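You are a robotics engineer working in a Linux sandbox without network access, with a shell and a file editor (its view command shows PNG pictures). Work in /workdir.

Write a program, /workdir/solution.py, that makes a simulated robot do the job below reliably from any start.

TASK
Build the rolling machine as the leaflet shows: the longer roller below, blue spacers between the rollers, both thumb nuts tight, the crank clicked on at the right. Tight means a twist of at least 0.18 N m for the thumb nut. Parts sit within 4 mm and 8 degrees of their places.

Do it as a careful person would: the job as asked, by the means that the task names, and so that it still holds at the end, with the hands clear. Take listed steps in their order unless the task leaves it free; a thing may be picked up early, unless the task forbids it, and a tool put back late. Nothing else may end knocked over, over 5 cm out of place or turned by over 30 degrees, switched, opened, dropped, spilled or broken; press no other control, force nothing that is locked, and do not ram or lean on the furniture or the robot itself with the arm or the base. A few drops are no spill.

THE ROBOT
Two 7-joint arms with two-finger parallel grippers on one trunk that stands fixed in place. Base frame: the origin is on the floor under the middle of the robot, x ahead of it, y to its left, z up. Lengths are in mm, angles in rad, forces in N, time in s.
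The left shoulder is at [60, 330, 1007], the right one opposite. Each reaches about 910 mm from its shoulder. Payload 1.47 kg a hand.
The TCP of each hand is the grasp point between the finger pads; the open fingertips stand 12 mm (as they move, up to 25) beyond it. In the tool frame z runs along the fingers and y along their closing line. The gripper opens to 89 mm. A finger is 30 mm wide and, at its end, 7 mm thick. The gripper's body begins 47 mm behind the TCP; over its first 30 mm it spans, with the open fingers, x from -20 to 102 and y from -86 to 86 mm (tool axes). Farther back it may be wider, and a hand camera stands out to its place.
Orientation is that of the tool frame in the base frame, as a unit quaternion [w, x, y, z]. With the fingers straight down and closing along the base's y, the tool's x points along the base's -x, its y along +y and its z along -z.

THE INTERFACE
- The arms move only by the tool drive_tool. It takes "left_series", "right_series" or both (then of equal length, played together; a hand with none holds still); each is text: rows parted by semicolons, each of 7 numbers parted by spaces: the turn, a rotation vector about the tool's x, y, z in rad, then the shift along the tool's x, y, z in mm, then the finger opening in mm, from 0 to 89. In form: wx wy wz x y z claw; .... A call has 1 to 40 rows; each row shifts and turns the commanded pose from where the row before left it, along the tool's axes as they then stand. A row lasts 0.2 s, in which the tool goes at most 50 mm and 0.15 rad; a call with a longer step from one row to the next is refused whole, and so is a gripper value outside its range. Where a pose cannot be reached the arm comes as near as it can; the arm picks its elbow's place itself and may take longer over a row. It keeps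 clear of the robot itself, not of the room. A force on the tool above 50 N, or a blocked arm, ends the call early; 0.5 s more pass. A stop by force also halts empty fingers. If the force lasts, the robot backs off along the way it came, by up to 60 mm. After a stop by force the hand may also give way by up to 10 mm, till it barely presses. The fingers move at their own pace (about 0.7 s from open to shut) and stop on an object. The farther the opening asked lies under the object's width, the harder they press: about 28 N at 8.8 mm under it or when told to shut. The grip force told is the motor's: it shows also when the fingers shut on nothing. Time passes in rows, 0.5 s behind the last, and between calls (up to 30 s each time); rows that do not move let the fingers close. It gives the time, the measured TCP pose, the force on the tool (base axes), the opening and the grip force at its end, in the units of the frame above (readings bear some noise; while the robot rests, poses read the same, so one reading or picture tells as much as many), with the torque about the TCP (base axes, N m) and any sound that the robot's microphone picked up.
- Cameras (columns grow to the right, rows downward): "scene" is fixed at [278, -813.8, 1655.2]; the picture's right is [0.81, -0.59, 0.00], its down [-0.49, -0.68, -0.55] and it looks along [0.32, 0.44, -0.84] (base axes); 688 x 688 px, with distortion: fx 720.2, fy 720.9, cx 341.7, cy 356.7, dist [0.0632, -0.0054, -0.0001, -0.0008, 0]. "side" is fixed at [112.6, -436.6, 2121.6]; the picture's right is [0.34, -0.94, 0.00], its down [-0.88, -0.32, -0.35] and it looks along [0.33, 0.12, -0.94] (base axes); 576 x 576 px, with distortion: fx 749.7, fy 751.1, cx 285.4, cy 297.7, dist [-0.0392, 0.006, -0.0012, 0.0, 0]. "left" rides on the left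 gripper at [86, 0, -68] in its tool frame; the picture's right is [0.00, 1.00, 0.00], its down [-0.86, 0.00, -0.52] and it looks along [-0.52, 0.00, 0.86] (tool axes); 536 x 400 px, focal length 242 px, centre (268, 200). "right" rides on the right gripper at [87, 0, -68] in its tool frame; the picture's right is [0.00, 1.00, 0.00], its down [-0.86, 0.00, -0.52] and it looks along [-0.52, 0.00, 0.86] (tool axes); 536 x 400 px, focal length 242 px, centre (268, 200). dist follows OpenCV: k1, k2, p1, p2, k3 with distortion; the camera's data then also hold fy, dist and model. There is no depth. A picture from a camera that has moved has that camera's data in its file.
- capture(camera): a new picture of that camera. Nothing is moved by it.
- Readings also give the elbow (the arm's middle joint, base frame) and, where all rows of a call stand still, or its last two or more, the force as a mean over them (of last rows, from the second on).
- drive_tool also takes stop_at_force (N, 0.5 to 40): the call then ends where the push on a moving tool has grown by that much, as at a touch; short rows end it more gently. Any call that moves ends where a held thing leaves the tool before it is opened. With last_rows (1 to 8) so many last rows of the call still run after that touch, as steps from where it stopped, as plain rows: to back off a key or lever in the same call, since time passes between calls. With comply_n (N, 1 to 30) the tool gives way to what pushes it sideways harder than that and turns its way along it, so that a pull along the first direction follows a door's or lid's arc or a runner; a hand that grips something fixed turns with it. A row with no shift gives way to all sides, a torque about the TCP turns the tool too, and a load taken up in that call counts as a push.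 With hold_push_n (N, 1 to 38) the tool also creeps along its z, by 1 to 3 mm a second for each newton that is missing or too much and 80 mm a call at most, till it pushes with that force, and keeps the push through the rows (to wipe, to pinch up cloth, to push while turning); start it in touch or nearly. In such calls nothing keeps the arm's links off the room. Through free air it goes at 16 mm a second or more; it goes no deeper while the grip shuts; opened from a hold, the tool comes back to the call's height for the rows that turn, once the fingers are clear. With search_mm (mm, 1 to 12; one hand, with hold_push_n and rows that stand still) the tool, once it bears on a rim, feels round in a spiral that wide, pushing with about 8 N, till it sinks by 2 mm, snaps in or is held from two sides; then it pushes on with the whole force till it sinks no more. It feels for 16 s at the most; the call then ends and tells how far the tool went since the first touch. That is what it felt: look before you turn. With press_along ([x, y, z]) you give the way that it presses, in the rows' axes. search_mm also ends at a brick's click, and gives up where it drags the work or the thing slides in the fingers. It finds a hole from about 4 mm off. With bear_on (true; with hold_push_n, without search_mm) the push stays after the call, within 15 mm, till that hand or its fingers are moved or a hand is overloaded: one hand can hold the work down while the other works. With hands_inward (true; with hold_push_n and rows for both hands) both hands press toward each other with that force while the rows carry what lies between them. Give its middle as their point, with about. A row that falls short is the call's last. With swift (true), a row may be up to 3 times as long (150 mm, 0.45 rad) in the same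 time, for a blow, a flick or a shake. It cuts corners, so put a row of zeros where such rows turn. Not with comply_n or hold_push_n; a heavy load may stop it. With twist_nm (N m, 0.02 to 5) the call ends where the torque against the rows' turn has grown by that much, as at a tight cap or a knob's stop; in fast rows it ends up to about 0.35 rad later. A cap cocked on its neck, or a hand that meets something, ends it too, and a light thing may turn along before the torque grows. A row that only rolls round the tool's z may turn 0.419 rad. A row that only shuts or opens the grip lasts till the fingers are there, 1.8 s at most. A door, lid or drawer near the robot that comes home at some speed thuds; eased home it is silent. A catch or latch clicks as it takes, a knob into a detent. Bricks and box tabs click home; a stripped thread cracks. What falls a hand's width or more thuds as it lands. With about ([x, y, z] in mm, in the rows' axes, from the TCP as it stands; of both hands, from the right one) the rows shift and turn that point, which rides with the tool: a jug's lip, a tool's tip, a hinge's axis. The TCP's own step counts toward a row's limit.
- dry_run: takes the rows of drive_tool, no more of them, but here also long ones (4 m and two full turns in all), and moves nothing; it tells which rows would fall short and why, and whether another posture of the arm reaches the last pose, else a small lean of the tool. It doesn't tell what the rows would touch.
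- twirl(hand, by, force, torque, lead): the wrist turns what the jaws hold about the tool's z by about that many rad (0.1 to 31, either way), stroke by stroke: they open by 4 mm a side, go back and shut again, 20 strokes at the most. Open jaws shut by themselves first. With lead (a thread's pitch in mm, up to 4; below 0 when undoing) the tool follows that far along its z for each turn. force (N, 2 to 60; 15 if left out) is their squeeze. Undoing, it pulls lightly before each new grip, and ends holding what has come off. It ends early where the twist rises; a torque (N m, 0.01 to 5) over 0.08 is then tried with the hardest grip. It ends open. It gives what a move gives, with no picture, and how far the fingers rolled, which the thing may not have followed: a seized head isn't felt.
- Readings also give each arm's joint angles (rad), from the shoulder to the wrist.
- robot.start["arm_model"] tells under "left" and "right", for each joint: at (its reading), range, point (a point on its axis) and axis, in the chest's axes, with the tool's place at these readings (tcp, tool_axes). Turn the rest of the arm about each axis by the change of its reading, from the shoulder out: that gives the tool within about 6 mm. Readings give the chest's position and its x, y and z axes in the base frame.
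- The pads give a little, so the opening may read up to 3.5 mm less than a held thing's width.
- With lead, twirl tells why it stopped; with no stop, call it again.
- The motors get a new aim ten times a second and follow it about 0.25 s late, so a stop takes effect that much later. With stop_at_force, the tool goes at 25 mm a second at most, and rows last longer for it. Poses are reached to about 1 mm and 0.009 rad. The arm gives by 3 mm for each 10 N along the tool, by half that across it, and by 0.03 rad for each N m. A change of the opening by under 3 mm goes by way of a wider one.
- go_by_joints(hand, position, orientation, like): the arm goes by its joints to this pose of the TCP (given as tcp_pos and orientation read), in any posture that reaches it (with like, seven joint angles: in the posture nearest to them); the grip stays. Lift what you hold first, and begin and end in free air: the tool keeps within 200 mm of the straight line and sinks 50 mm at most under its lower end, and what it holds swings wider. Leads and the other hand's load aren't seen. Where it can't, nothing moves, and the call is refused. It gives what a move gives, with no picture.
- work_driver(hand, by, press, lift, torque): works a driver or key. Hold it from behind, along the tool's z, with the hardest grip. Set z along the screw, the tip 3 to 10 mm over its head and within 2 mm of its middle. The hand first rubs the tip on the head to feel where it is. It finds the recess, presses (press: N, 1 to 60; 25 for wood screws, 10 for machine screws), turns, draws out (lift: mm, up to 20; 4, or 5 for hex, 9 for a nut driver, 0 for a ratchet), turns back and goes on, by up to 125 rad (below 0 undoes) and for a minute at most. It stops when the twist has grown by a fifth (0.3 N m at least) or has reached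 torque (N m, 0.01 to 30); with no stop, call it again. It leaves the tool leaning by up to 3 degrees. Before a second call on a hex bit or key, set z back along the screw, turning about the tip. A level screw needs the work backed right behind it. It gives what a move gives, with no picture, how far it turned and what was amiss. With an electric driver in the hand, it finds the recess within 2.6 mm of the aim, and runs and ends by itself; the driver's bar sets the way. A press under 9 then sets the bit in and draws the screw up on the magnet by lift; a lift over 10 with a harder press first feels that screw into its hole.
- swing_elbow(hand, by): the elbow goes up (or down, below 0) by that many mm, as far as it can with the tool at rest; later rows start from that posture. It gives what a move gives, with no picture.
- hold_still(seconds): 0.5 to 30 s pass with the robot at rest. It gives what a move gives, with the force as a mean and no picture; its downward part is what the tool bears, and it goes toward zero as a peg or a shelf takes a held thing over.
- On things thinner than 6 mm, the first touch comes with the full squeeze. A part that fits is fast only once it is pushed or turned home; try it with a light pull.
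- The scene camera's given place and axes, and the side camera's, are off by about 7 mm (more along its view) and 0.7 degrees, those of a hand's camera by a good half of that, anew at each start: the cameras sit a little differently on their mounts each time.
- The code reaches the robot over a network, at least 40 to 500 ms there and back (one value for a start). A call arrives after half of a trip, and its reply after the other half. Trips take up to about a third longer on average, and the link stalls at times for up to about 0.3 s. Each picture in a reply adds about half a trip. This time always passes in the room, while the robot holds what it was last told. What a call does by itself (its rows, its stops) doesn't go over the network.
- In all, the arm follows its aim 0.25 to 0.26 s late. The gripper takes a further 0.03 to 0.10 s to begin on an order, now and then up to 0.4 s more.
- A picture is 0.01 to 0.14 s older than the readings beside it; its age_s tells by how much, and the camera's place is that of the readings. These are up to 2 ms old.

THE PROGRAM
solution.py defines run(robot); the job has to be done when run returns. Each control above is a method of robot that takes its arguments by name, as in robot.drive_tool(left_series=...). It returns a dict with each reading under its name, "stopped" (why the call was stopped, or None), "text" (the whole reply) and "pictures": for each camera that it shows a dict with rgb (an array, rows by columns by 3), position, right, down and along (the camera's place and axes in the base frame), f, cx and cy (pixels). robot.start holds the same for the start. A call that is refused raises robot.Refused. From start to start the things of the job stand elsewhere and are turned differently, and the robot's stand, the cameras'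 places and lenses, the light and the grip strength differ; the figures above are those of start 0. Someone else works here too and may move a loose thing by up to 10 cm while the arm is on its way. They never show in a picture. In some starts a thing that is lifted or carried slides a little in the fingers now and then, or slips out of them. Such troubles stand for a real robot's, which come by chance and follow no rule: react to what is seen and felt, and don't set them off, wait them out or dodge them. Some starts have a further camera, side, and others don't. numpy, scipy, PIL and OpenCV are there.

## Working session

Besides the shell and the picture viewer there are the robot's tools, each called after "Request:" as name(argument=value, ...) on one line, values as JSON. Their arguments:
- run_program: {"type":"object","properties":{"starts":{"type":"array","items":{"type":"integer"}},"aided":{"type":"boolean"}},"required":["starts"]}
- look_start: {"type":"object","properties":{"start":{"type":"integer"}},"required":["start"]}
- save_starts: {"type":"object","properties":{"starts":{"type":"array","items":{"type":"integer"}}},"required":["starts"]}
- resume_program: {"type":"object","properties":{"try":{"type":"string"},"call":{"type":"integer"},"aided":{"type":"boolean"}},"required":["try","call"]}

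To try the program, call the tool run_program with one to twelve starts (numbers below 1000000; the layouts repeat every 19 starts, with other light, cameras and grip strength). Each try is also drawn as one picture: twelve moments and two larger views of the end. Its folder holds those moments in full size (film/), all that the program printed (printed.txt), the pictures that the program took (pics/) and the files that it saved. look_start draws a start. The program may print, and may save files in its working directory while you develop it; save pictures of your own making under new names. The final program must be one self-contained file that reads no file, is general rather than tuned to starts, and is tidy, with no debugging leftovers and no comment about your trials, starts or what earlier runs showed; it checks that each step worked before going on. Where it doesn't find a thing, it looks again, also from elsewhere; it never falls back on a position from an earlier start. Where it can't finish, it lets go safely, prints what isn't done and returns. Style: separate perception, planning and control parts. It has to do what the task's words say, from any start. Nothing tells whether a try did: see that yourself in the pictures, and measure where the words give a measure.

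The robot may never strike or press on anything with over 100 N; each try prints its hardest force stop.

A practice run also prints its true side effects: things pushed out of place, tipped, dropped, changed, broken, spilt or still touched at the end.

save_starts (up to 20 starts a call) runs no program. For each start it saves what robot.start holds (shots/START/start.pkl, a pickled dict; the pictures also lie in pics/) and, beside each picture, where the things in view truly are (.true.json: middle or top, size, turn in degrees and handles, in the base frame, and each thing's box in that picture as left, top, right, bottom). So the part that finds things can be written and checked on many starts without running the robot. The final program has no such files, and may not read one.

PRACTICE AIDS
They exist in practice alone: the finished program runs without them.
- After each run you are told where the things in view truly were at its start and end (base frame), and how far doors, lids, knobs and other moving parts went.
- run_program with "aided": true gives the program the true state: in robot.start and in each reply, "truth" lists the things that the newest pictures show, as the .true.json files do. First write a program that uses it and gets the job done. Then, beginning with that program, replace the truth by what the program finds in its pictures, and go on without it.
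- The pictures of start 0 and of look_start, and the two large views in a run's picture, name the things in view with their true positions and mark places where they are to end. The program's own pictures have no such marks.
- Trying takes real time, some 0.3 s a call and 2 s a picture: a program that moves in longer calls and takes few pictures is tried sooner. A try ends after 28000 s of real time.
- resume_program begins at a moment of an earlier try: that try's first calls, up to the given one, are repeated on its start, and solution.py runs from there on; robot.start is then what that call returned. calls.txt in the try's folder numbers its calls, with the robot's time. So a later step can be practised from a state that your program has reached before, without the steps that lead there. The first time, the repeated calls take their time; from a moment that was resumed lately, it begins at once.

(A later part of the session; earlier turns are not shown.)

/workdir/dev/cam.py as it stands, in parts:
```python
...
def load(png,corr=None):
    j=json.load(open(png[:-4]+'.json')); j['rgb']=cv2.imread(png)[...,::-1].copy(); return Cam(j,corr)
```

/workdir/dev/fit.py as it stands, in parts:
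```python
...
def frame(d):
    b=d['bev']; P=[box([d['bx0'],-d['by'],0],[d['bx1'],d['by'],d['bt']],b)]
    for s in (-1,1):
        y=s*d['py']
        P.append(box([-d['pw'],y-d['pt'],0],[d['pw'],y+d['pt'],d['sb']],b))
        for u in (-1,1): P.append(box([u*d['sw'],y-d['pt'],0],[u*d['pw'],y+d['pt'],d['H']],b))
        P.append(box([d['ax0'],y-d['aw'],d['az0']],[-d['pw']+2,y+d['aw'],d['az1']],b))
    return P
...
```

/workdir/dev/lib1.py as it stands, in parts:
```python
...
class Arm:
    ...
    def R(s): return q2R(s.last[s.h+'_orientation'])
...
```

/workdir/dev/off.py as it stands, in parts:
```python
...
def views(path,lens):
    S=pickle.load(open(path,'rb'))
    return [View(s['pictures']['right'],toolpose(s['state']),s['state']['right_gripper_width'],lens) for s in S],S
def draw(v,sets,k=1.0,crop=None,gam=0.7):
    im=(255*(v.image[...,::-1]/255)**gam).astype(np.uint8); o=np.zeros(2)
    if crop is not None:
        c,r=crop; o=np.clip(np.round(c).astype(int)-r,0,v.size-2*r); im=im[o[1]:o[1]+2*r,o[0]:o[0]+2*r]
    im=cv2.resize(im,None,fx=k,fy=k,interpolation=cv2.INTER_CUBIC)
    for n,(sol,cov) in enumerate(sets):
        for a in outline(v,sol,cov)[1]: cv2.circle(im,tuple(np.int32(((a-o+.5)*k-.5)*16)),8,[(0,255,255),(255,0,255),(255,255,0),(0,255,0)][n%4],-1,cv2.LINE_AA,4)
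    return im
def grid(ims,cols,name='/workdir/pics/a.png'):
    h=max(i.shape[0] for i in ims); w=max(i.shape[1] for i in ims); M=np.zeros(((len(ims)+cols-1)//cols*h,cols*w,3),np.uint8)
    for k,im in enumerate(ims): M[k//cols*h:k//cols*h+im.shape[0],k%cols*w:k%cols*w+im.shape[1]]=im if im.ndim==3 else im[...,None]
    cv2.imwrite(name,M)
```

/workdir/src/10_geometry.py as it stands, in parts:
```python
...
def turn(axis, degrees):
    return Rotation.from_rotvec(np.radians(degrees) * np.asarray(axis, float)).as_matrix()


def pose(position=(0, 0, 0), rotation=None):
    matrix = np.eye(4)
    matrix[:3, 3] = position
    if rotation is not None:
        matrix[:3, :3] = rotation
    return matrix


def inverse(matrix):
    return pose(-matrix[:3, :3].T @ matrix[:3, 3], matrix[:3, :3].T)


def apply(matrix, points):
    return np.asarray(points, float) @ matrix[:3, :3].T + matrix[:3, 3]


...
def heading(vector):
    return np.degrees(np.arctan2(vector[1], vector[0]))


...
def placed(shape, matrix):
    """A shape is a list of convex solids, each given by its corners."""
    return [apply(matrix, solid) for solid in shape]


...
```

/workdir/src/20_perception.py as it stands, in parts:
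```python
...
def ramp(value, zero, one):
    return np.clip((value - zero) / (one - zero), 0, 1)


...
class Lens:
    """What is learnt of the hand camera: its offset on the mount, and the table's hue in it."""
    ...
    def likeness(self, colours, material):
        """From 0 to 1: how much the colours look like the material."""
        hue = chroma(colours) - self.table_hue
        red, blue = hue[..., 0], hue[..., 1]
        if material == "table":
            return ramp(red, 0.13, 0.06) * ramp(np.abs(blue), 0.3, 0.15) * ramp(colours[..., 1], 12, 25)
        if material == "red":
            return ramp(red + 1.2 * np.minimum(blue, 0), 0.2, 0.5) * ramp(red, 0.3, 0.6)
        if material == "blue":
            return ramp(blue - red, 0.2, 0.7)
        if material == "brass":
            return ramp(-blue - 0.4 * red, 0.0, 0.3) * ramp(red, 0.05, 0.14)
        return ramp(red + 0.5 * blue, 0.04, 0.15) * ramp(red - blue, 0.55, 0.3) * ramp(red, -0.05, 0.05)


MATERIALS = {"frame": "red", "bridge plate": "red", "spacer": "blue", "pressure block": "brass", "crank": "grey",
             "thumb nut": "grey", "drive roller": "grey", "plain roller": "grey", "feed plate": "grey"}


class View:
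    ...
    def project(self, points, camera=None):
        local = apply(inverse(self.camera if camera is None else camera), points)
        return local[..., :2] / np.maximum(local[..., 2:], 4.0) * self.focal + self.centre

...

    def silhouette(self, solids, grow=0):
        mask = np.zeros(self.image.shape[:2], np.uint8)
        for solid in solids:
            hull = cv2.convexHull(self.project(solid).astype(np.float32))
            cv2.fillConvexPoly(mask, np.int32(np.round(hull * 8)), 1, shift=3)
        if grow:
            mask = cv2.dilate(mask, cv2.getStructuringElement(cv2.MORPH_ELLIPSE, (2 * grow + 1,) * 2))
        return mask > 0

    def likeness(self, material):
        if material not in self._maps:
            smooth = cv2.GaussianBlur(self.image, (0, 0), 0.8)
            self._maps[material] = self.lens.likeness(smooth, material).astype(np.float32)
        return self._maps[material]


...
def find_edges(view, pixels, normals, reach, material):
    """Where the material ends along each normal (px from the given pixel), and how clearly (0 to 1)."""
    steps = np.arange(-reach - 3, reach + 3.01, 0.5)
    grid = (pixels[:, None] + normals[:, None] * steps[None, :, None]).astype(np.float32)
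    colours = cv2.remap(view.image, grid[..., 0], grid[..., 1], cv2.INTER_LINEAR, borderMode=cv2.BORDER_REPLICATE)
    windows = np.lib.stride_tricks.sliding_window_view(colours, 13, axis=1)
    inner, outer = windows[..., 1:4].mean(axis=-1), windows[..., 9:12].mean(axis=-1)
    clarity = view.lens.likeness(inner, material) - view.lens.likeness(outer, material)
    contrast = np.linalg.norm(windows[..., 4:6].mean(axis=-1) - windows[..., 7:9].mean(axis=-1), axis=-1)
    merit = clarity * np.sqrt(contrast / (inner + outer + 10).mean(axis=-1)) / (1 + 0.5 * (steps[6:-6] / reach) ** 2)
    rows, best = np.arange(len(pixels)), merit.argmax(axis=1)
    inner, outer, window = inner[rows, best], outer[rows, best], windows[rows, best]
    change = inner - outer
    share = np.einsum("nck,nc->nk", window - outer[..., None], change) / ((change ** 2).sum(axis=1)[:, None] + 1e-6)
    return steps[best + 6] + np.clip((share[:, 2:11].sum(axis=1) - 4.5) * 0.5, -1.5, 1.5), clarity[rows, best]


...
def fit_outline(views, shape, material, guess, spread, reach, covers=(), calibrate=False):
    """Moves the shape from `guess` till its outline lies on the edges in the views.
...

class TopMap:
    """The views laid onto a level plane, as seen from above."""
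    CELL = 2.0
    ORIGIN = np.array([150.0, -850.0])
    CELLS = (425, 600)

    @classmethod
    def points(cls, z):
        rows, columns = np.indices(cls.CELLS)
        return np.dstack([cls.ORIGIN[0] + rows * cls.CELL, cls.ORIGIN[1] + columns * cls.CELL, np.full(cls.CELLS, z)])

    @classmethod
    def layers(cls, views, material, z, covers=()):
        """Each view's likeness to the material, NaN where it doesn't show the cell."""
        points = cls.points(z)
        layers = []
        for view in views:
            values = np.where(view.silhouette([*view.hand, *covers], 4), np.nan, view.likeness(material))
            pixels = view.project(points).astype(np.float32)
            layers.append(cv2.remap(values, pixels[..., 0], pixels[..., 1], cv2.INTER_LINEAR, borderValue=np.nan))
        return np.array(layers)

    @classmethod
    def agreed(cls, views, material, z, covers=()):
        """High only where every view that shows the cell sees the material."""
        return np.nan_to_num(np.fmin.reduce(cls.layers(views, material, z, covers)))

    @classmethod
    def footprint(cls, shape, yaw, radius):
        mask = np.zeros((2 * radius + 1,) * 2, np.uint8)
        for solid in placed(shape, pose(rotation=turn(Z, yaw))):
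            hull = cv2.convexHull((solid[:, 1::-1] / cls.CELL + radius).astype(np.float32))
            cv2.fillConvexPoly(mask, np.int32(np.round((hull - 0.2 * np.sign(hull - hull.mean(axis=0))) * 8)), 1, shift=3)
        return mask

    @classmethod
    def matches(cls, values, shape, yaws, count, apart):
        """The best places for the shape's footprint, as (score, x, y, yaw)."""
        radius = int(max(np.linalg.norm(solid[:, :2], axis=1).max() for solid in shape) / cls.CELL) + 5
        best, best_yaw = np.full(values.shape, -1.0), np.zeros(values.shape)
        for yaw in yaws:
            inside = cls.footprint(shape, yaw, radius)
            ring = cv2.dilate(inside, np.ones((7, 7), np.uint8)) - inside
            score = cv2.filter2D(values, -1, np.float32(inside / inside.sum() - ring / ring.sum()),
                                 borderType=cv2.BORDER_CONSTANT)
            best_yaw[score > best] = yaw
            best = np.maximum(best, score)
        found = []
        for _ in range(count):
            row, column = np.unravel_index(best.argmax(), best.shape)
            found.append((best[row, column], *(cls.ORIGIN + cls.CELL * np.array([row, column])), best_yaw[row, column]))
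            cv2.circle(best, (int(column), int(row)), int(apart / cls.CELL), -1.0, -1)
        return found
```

View /workdir/pics/a.png

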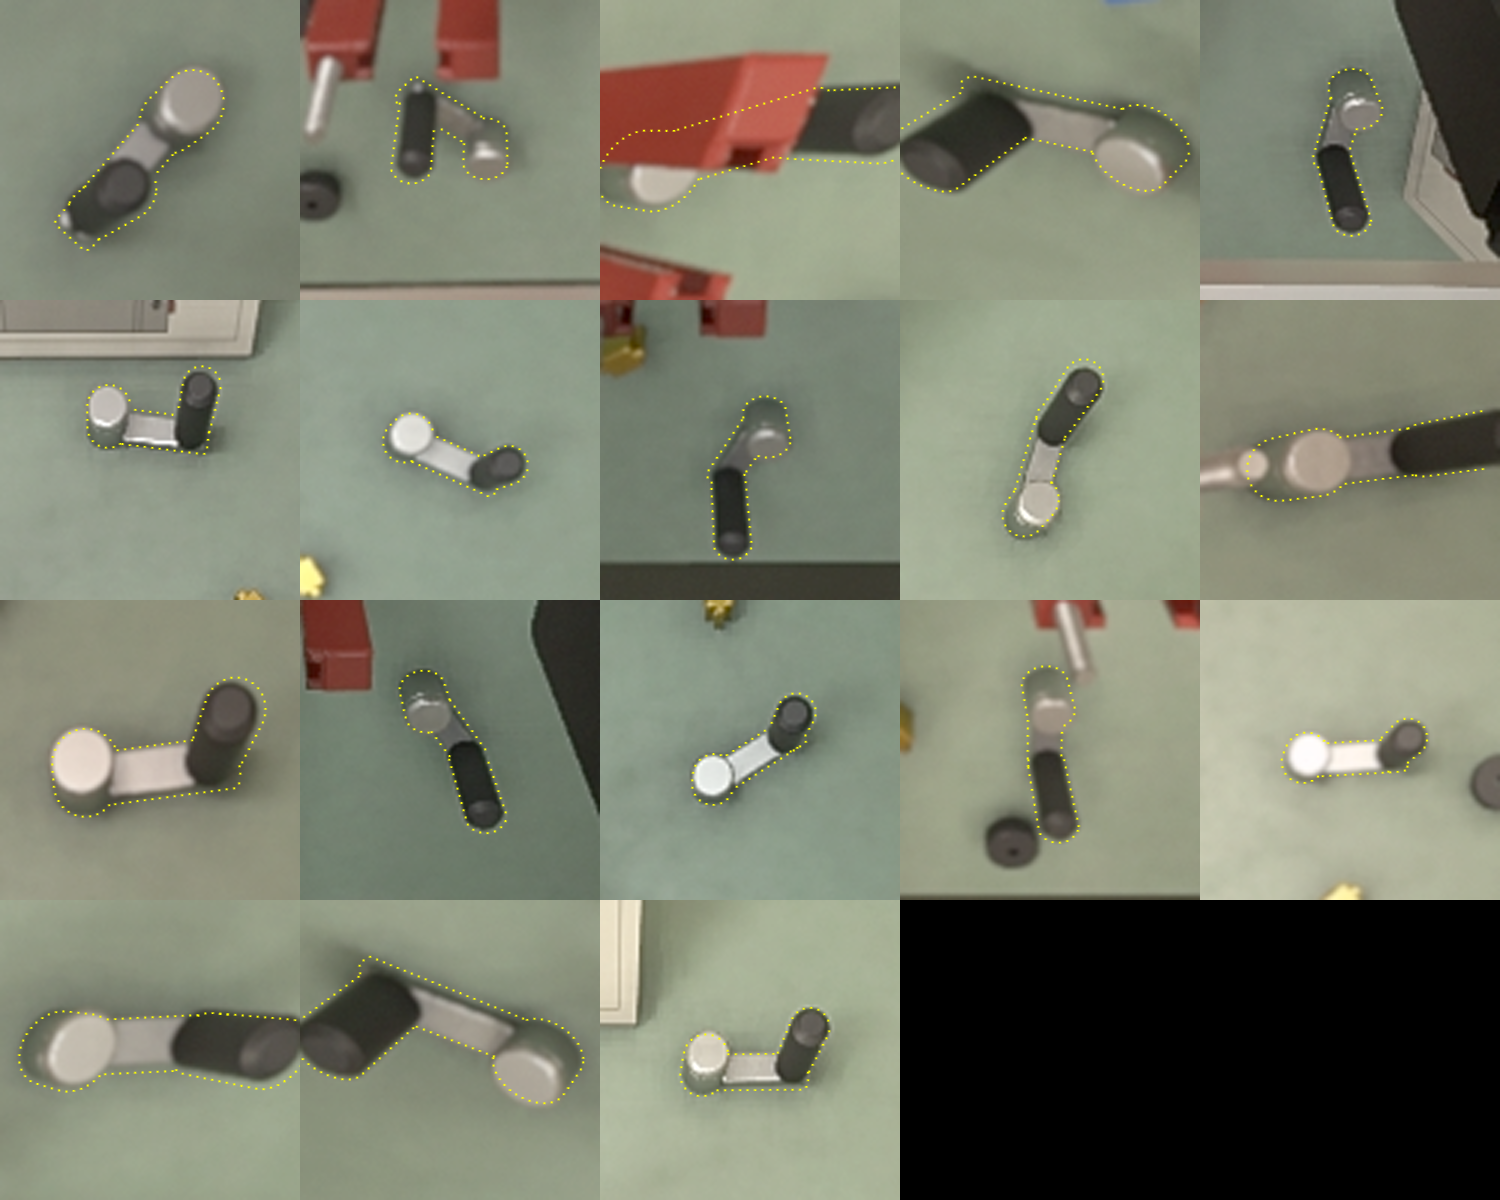

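```bash
cd /workdir && python3 - <<'EOF'
import re
p='src/20_perception.py'; s=open(p).read()
a=s.index('        if material == "table":'); b=s.index('MATERIALS =')
s=s[:a]+'''        if material == "table":
            return ramp(np.abs(red), 0.09, 0.04) * ramp(np.abs(blue), 0.14, 0.07) * ramp(colours[..., 1], 25, 45)
        if material == "red":
            return ramp(red + 1.2 * np.minimum(blue, 0), 0.2, 0.5) * ramp(red, 0.3, 0.6)
        if material == "blue":
            return ramp(blue - red, 0.15, 0.55)
        if material == "brass":
            return ramp(-blue - 1.1 * np.abs(red), 0.0, 0.25)
        neutral = ramp(red + 0.5 * blue, 0.04, 0.12) * ramp(red, -0.05, 0.03)
        dark = ramp(colours[..., 1], 62, 40)
        return np.maximum(neutral, dark) * ramp(np.abs(red - blue), 0.6, 0.35)


'''+s[b:]
s=s.replace('''    clarity = view.lens.likeness(inner, material) - view.lens.likeness(outer, material)
''','''    clarity = view.lens.likeness(inner, material) - view.lens.likeness(outer, material)
    dimmer = ramp((outer[..., 1] + 5) / (inner[..., 1] + 5), 1.1, 1.4) * view.lens.likeness(outer, "table")
    clarity = np.maximum(clarity, dimmer)
''')
s=s.rstrip()+'''


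def likeness_within(views, solids, material, covers=()):
    """The mean likeness of what the views show where the solids would be; None if they show too little."""
    values = [view.likeness(material)[view.silhouette(solids) & ~view.silhouette([*view.hand, *covers], 2)]
              for view in views if view.shows(np.concatenate(solids).mean(axis=0))]
    values = np.concatenate(values) if values else []
    return float(np.mean(values)) if len(values) >= 12 else None
'''
s=s.replace('''    def silhouette(self''','''    def shows(self, point, margin=0):
        pixel = self.project(point)
        ahead = apply(inverse(self.camera), point)[2] > 20
        return ahead and np.all(pixel > margin) and np.all(pixel < self.size - 1 - margin)

    def silhouette(self''')
open(p,'w').write(s)
EOF
cat > dev/t5.py <<'EOF'
exec(open('/workdir/dev/off.py').read())
cal=pickle.load(open('dev/cal.pkl','rb'))
ims=[]
for s in (1,2,4,10,13,16):
    lens=Lens(cal[s][0],cal[s][1]); V,S=views(f'runs/005_start{s}/shots.pkl',lens); F=cal[s][2]
    cov=placed(FRAME+STUDS,F)
    for z in (747,762):
        M=np.dstack([TopMap.agreed(V,m,z,cov) for m in ('blue','grey','brass')]); M[...,2]=np.maximum(M[...,2],.5*TopMap.agreed(V,'red',z,cov))
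        ims.append((255*M[::-1,::-1][:,100:]).astype(np.uint8))
grid(ims,4)
EOF
python3 dev/t5.py
```

```text
(no output)
```

View /workdir/pics/a.png

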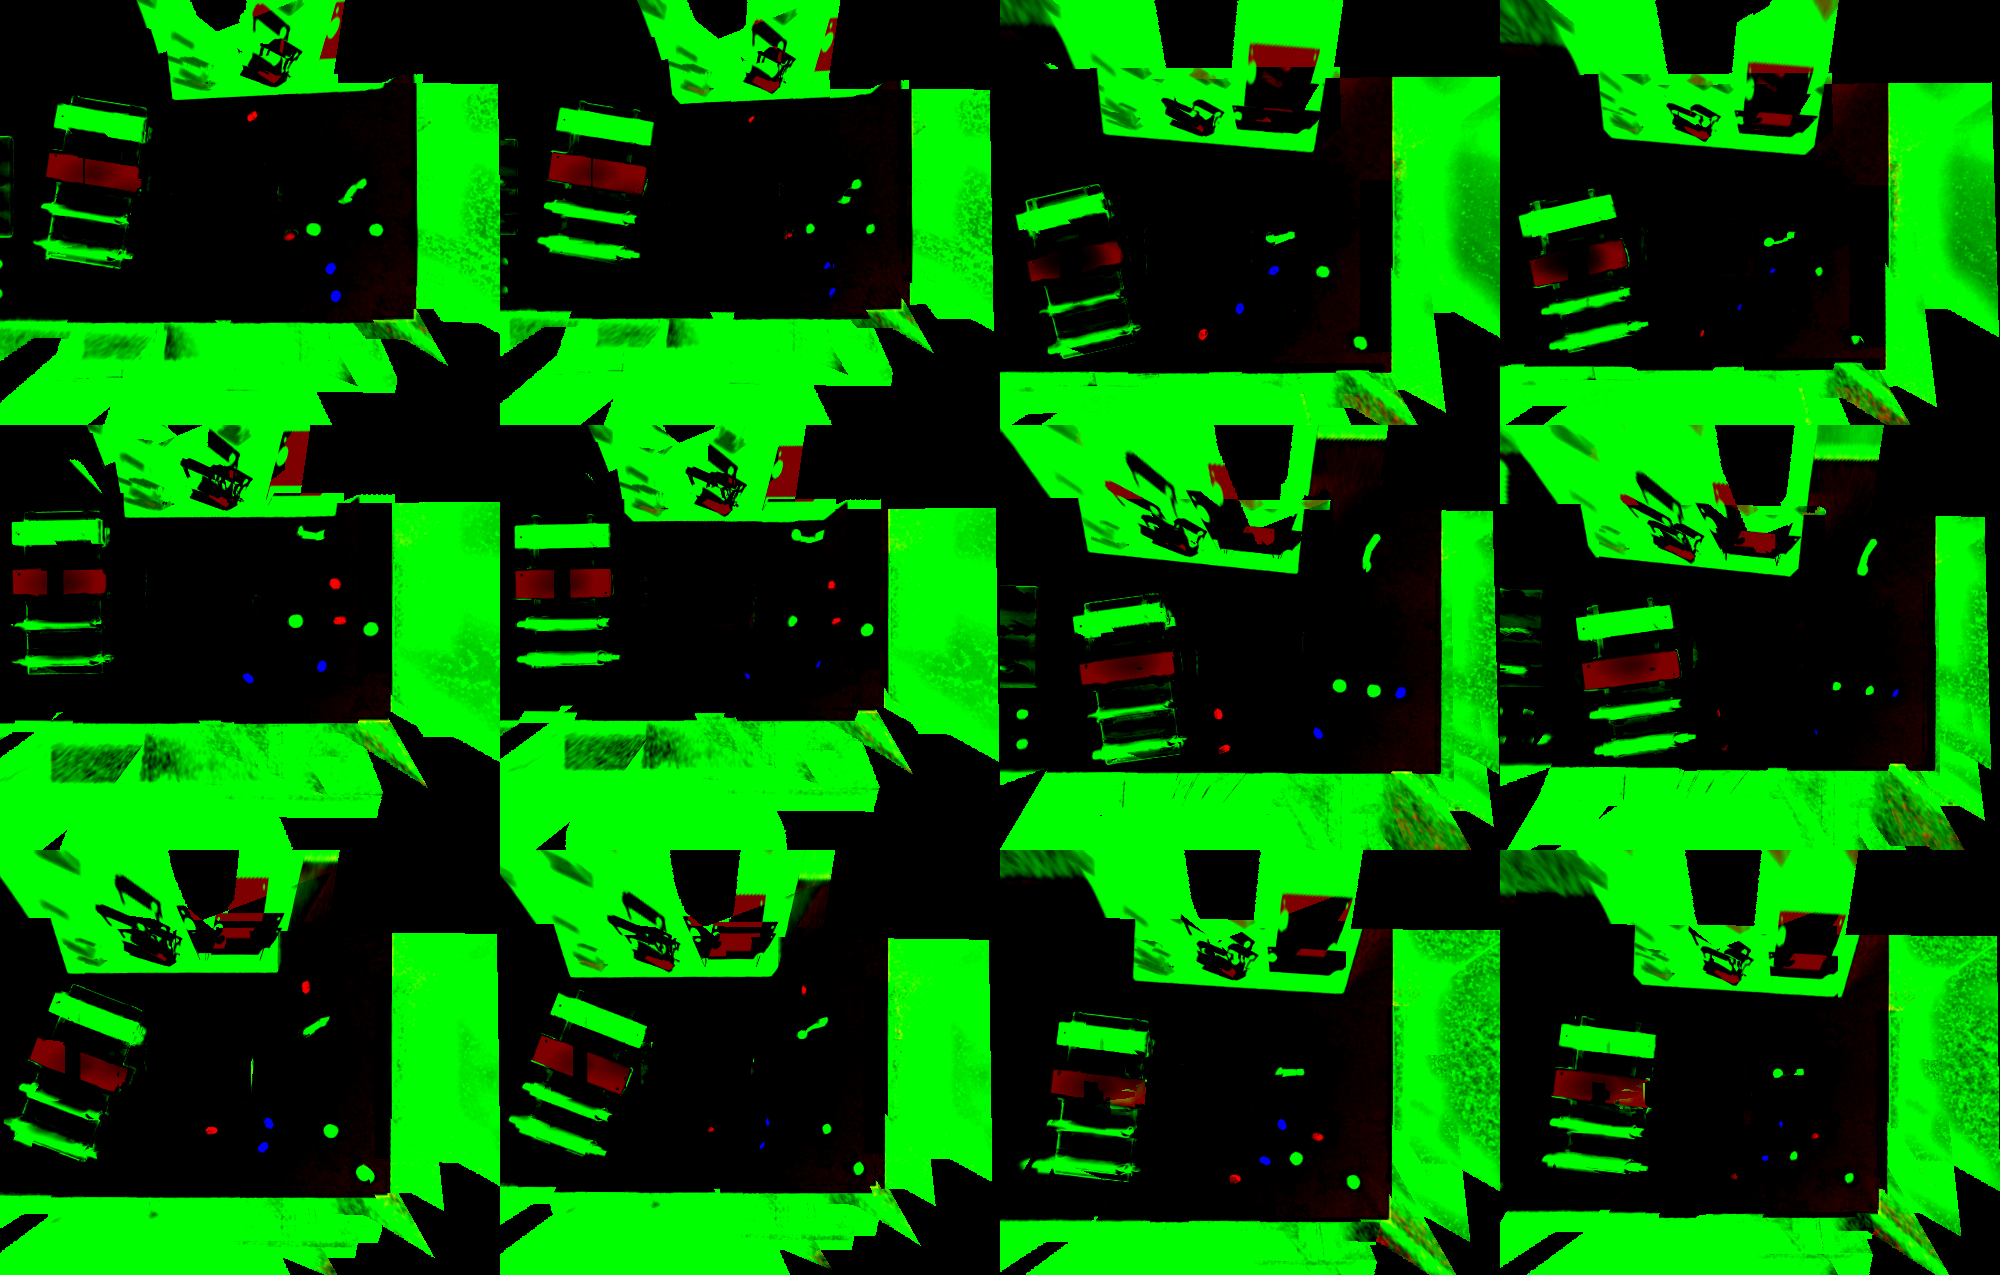

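```bash
cd /workdir && python3 - <<'EOF'
p='src/20_perception.py'; s=open(p).read()
a=s.index('class TopMap:'); b=s.index('def likeness_within')
s=s[:a]+s[b:].rstrip()+'''


class TopMap:
    """A rectangle of the table on which the views are laid out, as seen from above."""
    CELL = 2.0

    def __init__(self, low, high):
        self.origin = np.array(low[:2], float)
        self.cells = tuple(int(n) for n in (np.array(high[:2]) - self.origin) / self.CELL)

    def points(self, z):
        flat = self.origin + np.moveaxis(np.indices(self.cells), 0, -1) * self.CELL
        return np.dstack([flat, np.full(self.cells, z)])

    def layers(self, views, material, z, covers=()):
        """Each view's likeness to the material at height z, NaN where it doesn't show the cell."""
        points = self.points(z)
        layers = []
        for view in views:
            values = np.where(view.silhouette([*view.hand, *covers], 4), np.nan, view.likeness(material))
            pixels = view.project(points).astype(np.float32)
            layers.append(cv2.remap(values, pixels[..., 0], pixels[..., 1], cv2.INTER_LINEAR, borderValue=np.nan))
        return np.array(layers)

    def agreed(self, views, material, z, covers=()):
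        """High where the views that show a cell agree on the material."""
        layers = self.layers(views, material, z, covers)
        mean = np.nansum(layers, axis=0) / np.maximum(np.isfinite(layers).sum(axis=0), 1)
        return np.float32(mean + np.nan_to_num(np.fmin.reduce(layers))) / 2

    def footprint(self, shape, yaw, radius):
        mask = np.zeros((2 * radius + 1,) * 2, np.uint8)
        for solid in placed(shape, pose(rotation=turn(Z, yaw))):
            hull = cv2.convexHull((solid[:, 1::-1] / self.CELL + radius).astype(np.float32))
            hull -= 0.2 * np.sign(hull - hull.mean(axis=0))
            cv2.fillConvexPoly(mask, np.int32(np.round(hull * 8)), 1, shift=3)
        return mask

    def matches(self, values, shape, yaws, count):
        """The best places for the shape's footprint, as (score, x, y, yaw)."""
        radius = int(max(np.linalg.norm(solid[:, :2], axis=1).max() for solid in shape) / self.CELL) + 5
        best, best_yaw = np.full(values.shape, -1.0), np.zeros(values.shape)
        for yaw in yaws:
            inside = self.footprint(shape, yaw, radius)
            ring = cv2.dilate(inside, np.ones((7, 7), np.uint8)) - inside
            score = cv2.filter2D(values, -1, np.float32(inside / inside.sum() - ring / ring.sum()),
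                                 borderType=cv2.BORDER_CONSTANT)
            best_yaw[score > best] = yaw
            best = np.maximum(best, score)
        found = []
        for _ in range(count):
            cell = np.unravel_index(best.argmax(), best.shape)
            found.append((best[cell], *(self.origin + self.CELL * np.array(cell)), best_yaw[cell]))
            taken = np.zeros(np.add(best.shape, 2 * radius), np.uint8)
            window = tuple(slice(k, k + 2 * radius + 1) for k in cell)
            taken[window] = self.footprint(shape, best_yaw[cell], radius)
            best[cv2.dilate(taken, np.ones((7, 7), np.uint8))[radius:-radius, radius:-radius] > 0] = -1.0
        return found


WORKSPACE = TopMap((200, -820), (950, 170))


def find_frame(views):
    """The frame's rough pose, found by its base plate."""
    fits = []
    for _, x, y, yaw in WORKSPACE.matches(WORKSPACE.agreed(views, "red", TABLE_GUESS + 7), FRAME[:1], range(-28, 29, 4), 2):
        fits.append(fit_outline(views, FRAME, "red", pose((x, y, TABLE_GUESS), turn(Z, yaw)), (20, 20, 10, 0, 0, 5), 15))
    return max(fits, key=lambda fit: fit.support)


def find_leaflet(views, frame):
    """The leaflet's stand as a wedge, found by the edge at which the table ends behind the frame."""
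    area = TopMap(frame[:3, 3] + (60, -330, 0), frame[:3, 3] + (400, 330, 0))
    layers = area.layers(views, "table", frame[2, 3], placed(FRAME, frame))
    hidden = np.uint8(np.nan_to_num(np.fmax.reduce(layers)) < 0.3)
    hidden = cv2.morphologyEx(hidden, cv2.MORPH_OPEN, np.ones((15, 15), np.uint8))
    columns = np.arange(area.cells[1])
    depth = np.cumprod(hidden[::-1], axis=0).sum(axis=0)
    edge = area.origin + area.CELL * np.c_[area.cells[0] - depth, columns]
    behind = np.abs(edge[:, 1] - frame[1, 3]) < 50
    slope, offset = np.polyfit(edge[behind, 1], edge[behind, 0], 1)
    on_line = edge[np.abs(edge[:, 0] - offset - slope * edge[:, 1]) < 12, 1]
    low, high = on_line.min() - 10, on_line.max() + 10
    corners = [(offset + slope * y + back, y, frame[2, 3] + up) for y in (low, high) for back, up in ((0, 0), (155, 275), (300, 0))]
    return np.array(corners)
'''
s=s.replace('''MATERIALS =''','''TABLE_GUESS = 740.0
MATERIALS =''')
open(p,'w').write(s)
EOF
cat > dev/t6.py <<'EOF'
exec(open('/workdir/dev/off.py').read())
cal=pickle.load(open('dev/cal.pkl','rb'))
def tp(t):
    n={'gap spacer':'spacer'}.get(t['name'],t['name']); c=np.array(t['centre'])
    if n=='crank': a=np.radians(t['yaw']); return n,pose(c-21*np.array([np.cos(a),np.sin(a),1]),turn(Z,t['yaw']))
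    if 'roller' in n: R=turn(Z,t['yaw']+180); return n,pose(c+(R[:,1]*9.5 if 'drive' in n else 0),R)
    return n,pose(c-[0,0,t['size'][2]/2],turn(Z,t['yaw']+90))
if __name__=='__main__':
  ims=[]
  for s in cal:
    lens=Lens(cal[s][0],cal[s][1]); V,S=views(f'runs/005_start{s}/shots.pkl',lens); F=cal[s][2]
    cov=placed(FRAME+STUDS,F); t0=time.time()
    L=find_leaflet(V,F); print(s,'leaflet',L[0],L[3])
    T={(t['name'],tuple(t['centre'])):t for sh in S for t in sh['truth']}
    out=[]; sets=[([L],[])]
    for t in T.values():
        n,P=tp(t)
        if n not in SHAPES: continue
        f=fit_outline(V,SHAPES[n],MATERIALS[n],P,(5,5,5,0,0,0 if 'nut' in n else 10),4,cov)
        d=inverse(P)@f.pose
        out.append('%s %.2f %s %.1f'%(n[:7],f.support,d[:3,3].round(1),heading(d[:,0]))); sets.append((placed(SHAPES[n],f.pose),[]))
    print('    ',' | '.join(out),round(time.time()-t0,1))
    if len(ims)<6: ims+= [draw(V[0],sets,1.2),draw(V[2],sets,1.2)]
  grid(ims,3)
EOF
python3 dev/t6.py
```

```text
1 leaflet [ 828.65 -639.68  740.34] [ 804.56 -187.68  740.34]
     drive r 0.63 [-0.1  0.5  0.1] -0.2 | plain r 0.51 [ 0.4  0.9 -0.4] -0.2 | bridge  0.96 [0.9 0.5 0.2] -0.3 | feed pl 0.90 [0.8 1.1 0. ] -0.3 | spacer 1.00 [0.5 0.4 0.3] 0.5 | pressur 0.69 [-0.  -0.9 -1.1] 0.2 | spacer 0.99 [0.5 0.3 0.5] 0.4 | pressur 0.94 [ 0.2  1.  -0.7] -0.5 | crank 0.61 [-1.3  0.7 -0.5] -2.4 | thumb n 0.65 [ 0.8 -0.8 -0.4] 0.0 | thumb n 0.85 [ 1.3  1.2 -0.4] 0.0 5.1
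2 leaflet [ 693.94 -488.94  740.48] [744.08 -46.94 740.48]
     drive r 0.71 [ 0.4  0.7 -0.1] 0.2 | plain r 0.62 [ 0.7  0.4 -0.4] 0.1 | bridge  0.85 [1.5 1.4 0.3] 0.1 | feed pl 0.79 [1.1 1.2 0.3] 0.2 | spacer 0.97 [0.1 1.3 0.1] 0.2 | pressur 0.93 [ 0.1 -1.  -0.6] 0.2 | spacer 0.97 [-0.7 -1.7 -0.4] 0.9 | pressur 0.79 [-0.  -1.2 -0.7] 0.2 | crank 0.78 [-0.9  1.4 -1.7] 0.3 | thumb n 0.72 [-0.4  0.4  2.6] 0.0 | thumb n 0.76 [1.4 0.4 3.3] 0.0 4.7
4 leaflet [ 821.66 -535.16  740.33] [821.66 -91.16 740.33]
     drive r 0.72 [-0.8  1.3 -0.1] 0.3 | plain r 0.55 [-0.8 -0.  -0.5] 0.3 | bridge  0.92 [-0.7  0.8  0. ] 0.3 | feed pl 0.79 [-0.4  2.  -0.7] 0.2 | spacer 0.99 [ 1.1  0.8 -0.4] 0.0 | pressur 0.95 [ 0.3 -1.3  0.2] -0.7 | spacer 0.98 [-0.3  1.   0.6] 0.2 | pressur 0.79 [ 0.4  0.1 -0.1] 3.4 | crank 0.77 [-0.7 -0.6 -0.7] 0.0 | thumb n 0.62 [-0.6 -1.  -1.3] -0.0 | thumb n 0.66 [-0.5  1.6  1.3] 0.0 4.5
7 leaflet [ 785.03 -418.05  740.17] [798.32  27.95 740.17]
     drive r 0.56 [-0.6  2.1 -1.2] 0.5 | plain r 0.47 [-1.3  2.4 -4.2] 0.3 | bridge  0.96 [ 0.6  0.6 -1. ] 0.4 | feed pl 0.77 [ 1.8  0.8 -1.7] 0.3 | spacer 0.90 [0.9 0.6 0.3] -0.0 | pressur 0.93 [-0.7  1.  -0.9] 0.6 | spacer 1.00 [-0.6 -1.1  1.1] 0.3 | pressur 0.93 [ 0.5  0.8 -0.5] -0.2 | crank 0.72 [-0.1  0.4 -0.6] 0.1 | thumb n 0.79 [-0.2 -0.2  1.1] 0.0 | thumb n 0.68 [0.2 1.1 2.1] -0.0 4.3
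10 leaflet [ 704.89 -457.26  739.82] [756.45 -13.26 739.82]
     drive r 0.77 [-0.6  0.6  0.2] -0.0 | plain r 0.67 [-0.7 -1.1  0.2] -0.1 | bridge  0.92 [-0.3 -0.9  0.1] 0.1 | feed pl 0.65 [ 0.1 -0.3  0. ] 0.0 | spacer 0.90 [-1.4 -0.3 -1.1] -0.7 | pressur 0.86 [-0.2 -0.1 -1.1] -0.8 | spacer 0.99 [-1.2 -0.5 -0.3] 1.9 | pressur 0.85 [-0.8 -0.5 -1.2] 0.1 | crank 0.64 [-2.1 -2.3 -1.5] 0.2 | thumb n 0.83 [-1.7 -0.8  2.7] 0.0 | thumb n 0.70 [-1.8 -0.7  0.4] 0.0 4.5
11 leaflet [ 696.81 -476.9   739.87] [741.03 -32.9  739.87]
     drive r 0.81 [ 0.4  1.7 -0.1] -0.1 | plain r 0.71 [ 0.   1.7 -0.3] -0.2 | bridge  0.98 [ 0.3  0.6 -0.2] -0.2 | feed pl 0.76 [ 0.7  1.4 -0.9] -0.0 | spacer 0.99 [-0.   0.8 -0.4] -0.3 | pressur 0.94 [-0.6  0.4 -1.4] -0.7 | spacer 1.00 [-0.2  1.2  0.1] 0.0 | pressur 0.93 [-1.4 -0.1 -0.2] -0.0 | crank 0.67 [-0.9  0.3 -1.5] -0.2 | thumb n 0.74 [1.7 0.8 3.2] -0.0 | thumb n 0.84 [-0.4 -0.3 -0.5] 0.0 4.7
13 leaflet [ 761.51 -414.99  740.36] [761.51  29.01 740.36]
     drive r 0.57 [-2.2  3.3 -2.2] 0.1 | plain r 0.51 [-2.5  3.  -4.6] -0.0 | bridge  0.92 [-1.   1.1 -0.7] 0.0 | feed pl 0.71 [ 0.2  1.  -1.3] -0.0 | spacer 0.93 [-0.2  1.6 -0.4] -1.3 | pressur 0.94 [ 1.2  0.1 -0.6] 0.4 | spacer 0.95 [-1.5  0.9 -0.4] -0.4 | pressur 0.90 [-0.9 -1.3 -1.1] 1.4 | crank 0.68 [-0.7 -0.1 -1.4] -0.5 | thumb n 0.80 [-1.6 -0.  -0.1] 0.0 | thumb n 0.82 [ 1.1 -1.2  2.9] 0.0 4.4
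15 leaflet [ 835.63 -590.99  740.34] [ 785.08 -104.99  740.34]
     drive r 0.72 [-0.6 -0.9 -0.1] -0.3 | plain r 0.65 [-0.  -1.  -0.5] -0.3 | bridge  0.79 [ 0.  -1.7 -0.3] -0.3 | feed pl 0.82 [ 0.8 -1.2 -1. ] -0.4 | spacer 0.96 [ 1.3 -1.3  1.1] -1.3 | pressur 0.76 [-0.3 -2.1 -1.5] 0.5 | spacer 1.00 [ 1.7 -0.7 -0. ] 0.3 | pressur 0.86 [ 1.3 -0.  -0. ] 1.6 | crank 0.71 [ 0.8 -0.1 -0.2] 1.2 | thumb n 0.71 [ 0.6 -1.1  1.6] -0.0 | thumb n 0.77 [ 1.5  0.4 -0.3] 0.0 5.1
16 leaflet [ 715.12 -553.74  739.9 ] [ 746.2  -113.74  739.9 ]
     drive r 0.71 [ 0.9  0.3 -0.1] 0.1 | plain r 0.55 [ 0.6  0.8 -0.4] 0.1 | bridge  0.92 [ 0.2  0.4 -0. ] -0.0 | feed pl 0.81 [ 0.6  0.7 -0. ] 0.1 | spacer 0.96 [ 0.  -0.8 -0.2] -0.6 | pressur 0.92 [ 0.1  1.  -0.5] 0.9 | spacer 0.95 [ 0.7 -0.4 -0.3] 0.0 | pressur 0.87 [-0.8 -0.3 -1.4] -0.6 | crank 0.74 [ 0.3  1.1 -2.2] 0.2 | thumb n 0.89 [1.  0.3 3.3] -0.0 | thumb n 0.75 [ 0.8 -0.1  0.6] 0.0 4.9
17 leaflet [ 765.53 -464.6   740.13] [778.83 -20.6  740.13]
     drive r 0.68 [ 0.5  0.6 -0.8] 0.4 | plain r 0.63 [ 0.4  0.1 -1.3] 0.4 | bridge  0.96 [ 1.  -0.8 -0.1] 0.3 | feed pl 0.74 [ 1.7 -0.7 -0.3] 0.3 | spacer 0.97 [-1.  -1.3 -0.7] 0.3 | pressur 0.91 [ 1.6  1.  -0.5] 0.2 | spacer 0.96 [ 0.7 -1.  -0.2] -0.1 | pressur 0.92 [ 1.   0.4 -0.4] -0.9 | crank 0.78 [ 0.2 -0.3  0.9] -0.0 | thumb n 0.78 [ 0.4 -1.2  3.4] -0.0 | thumb n 0.84 [ 2.2 -0.8  0. ] -0.0 4.7
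```

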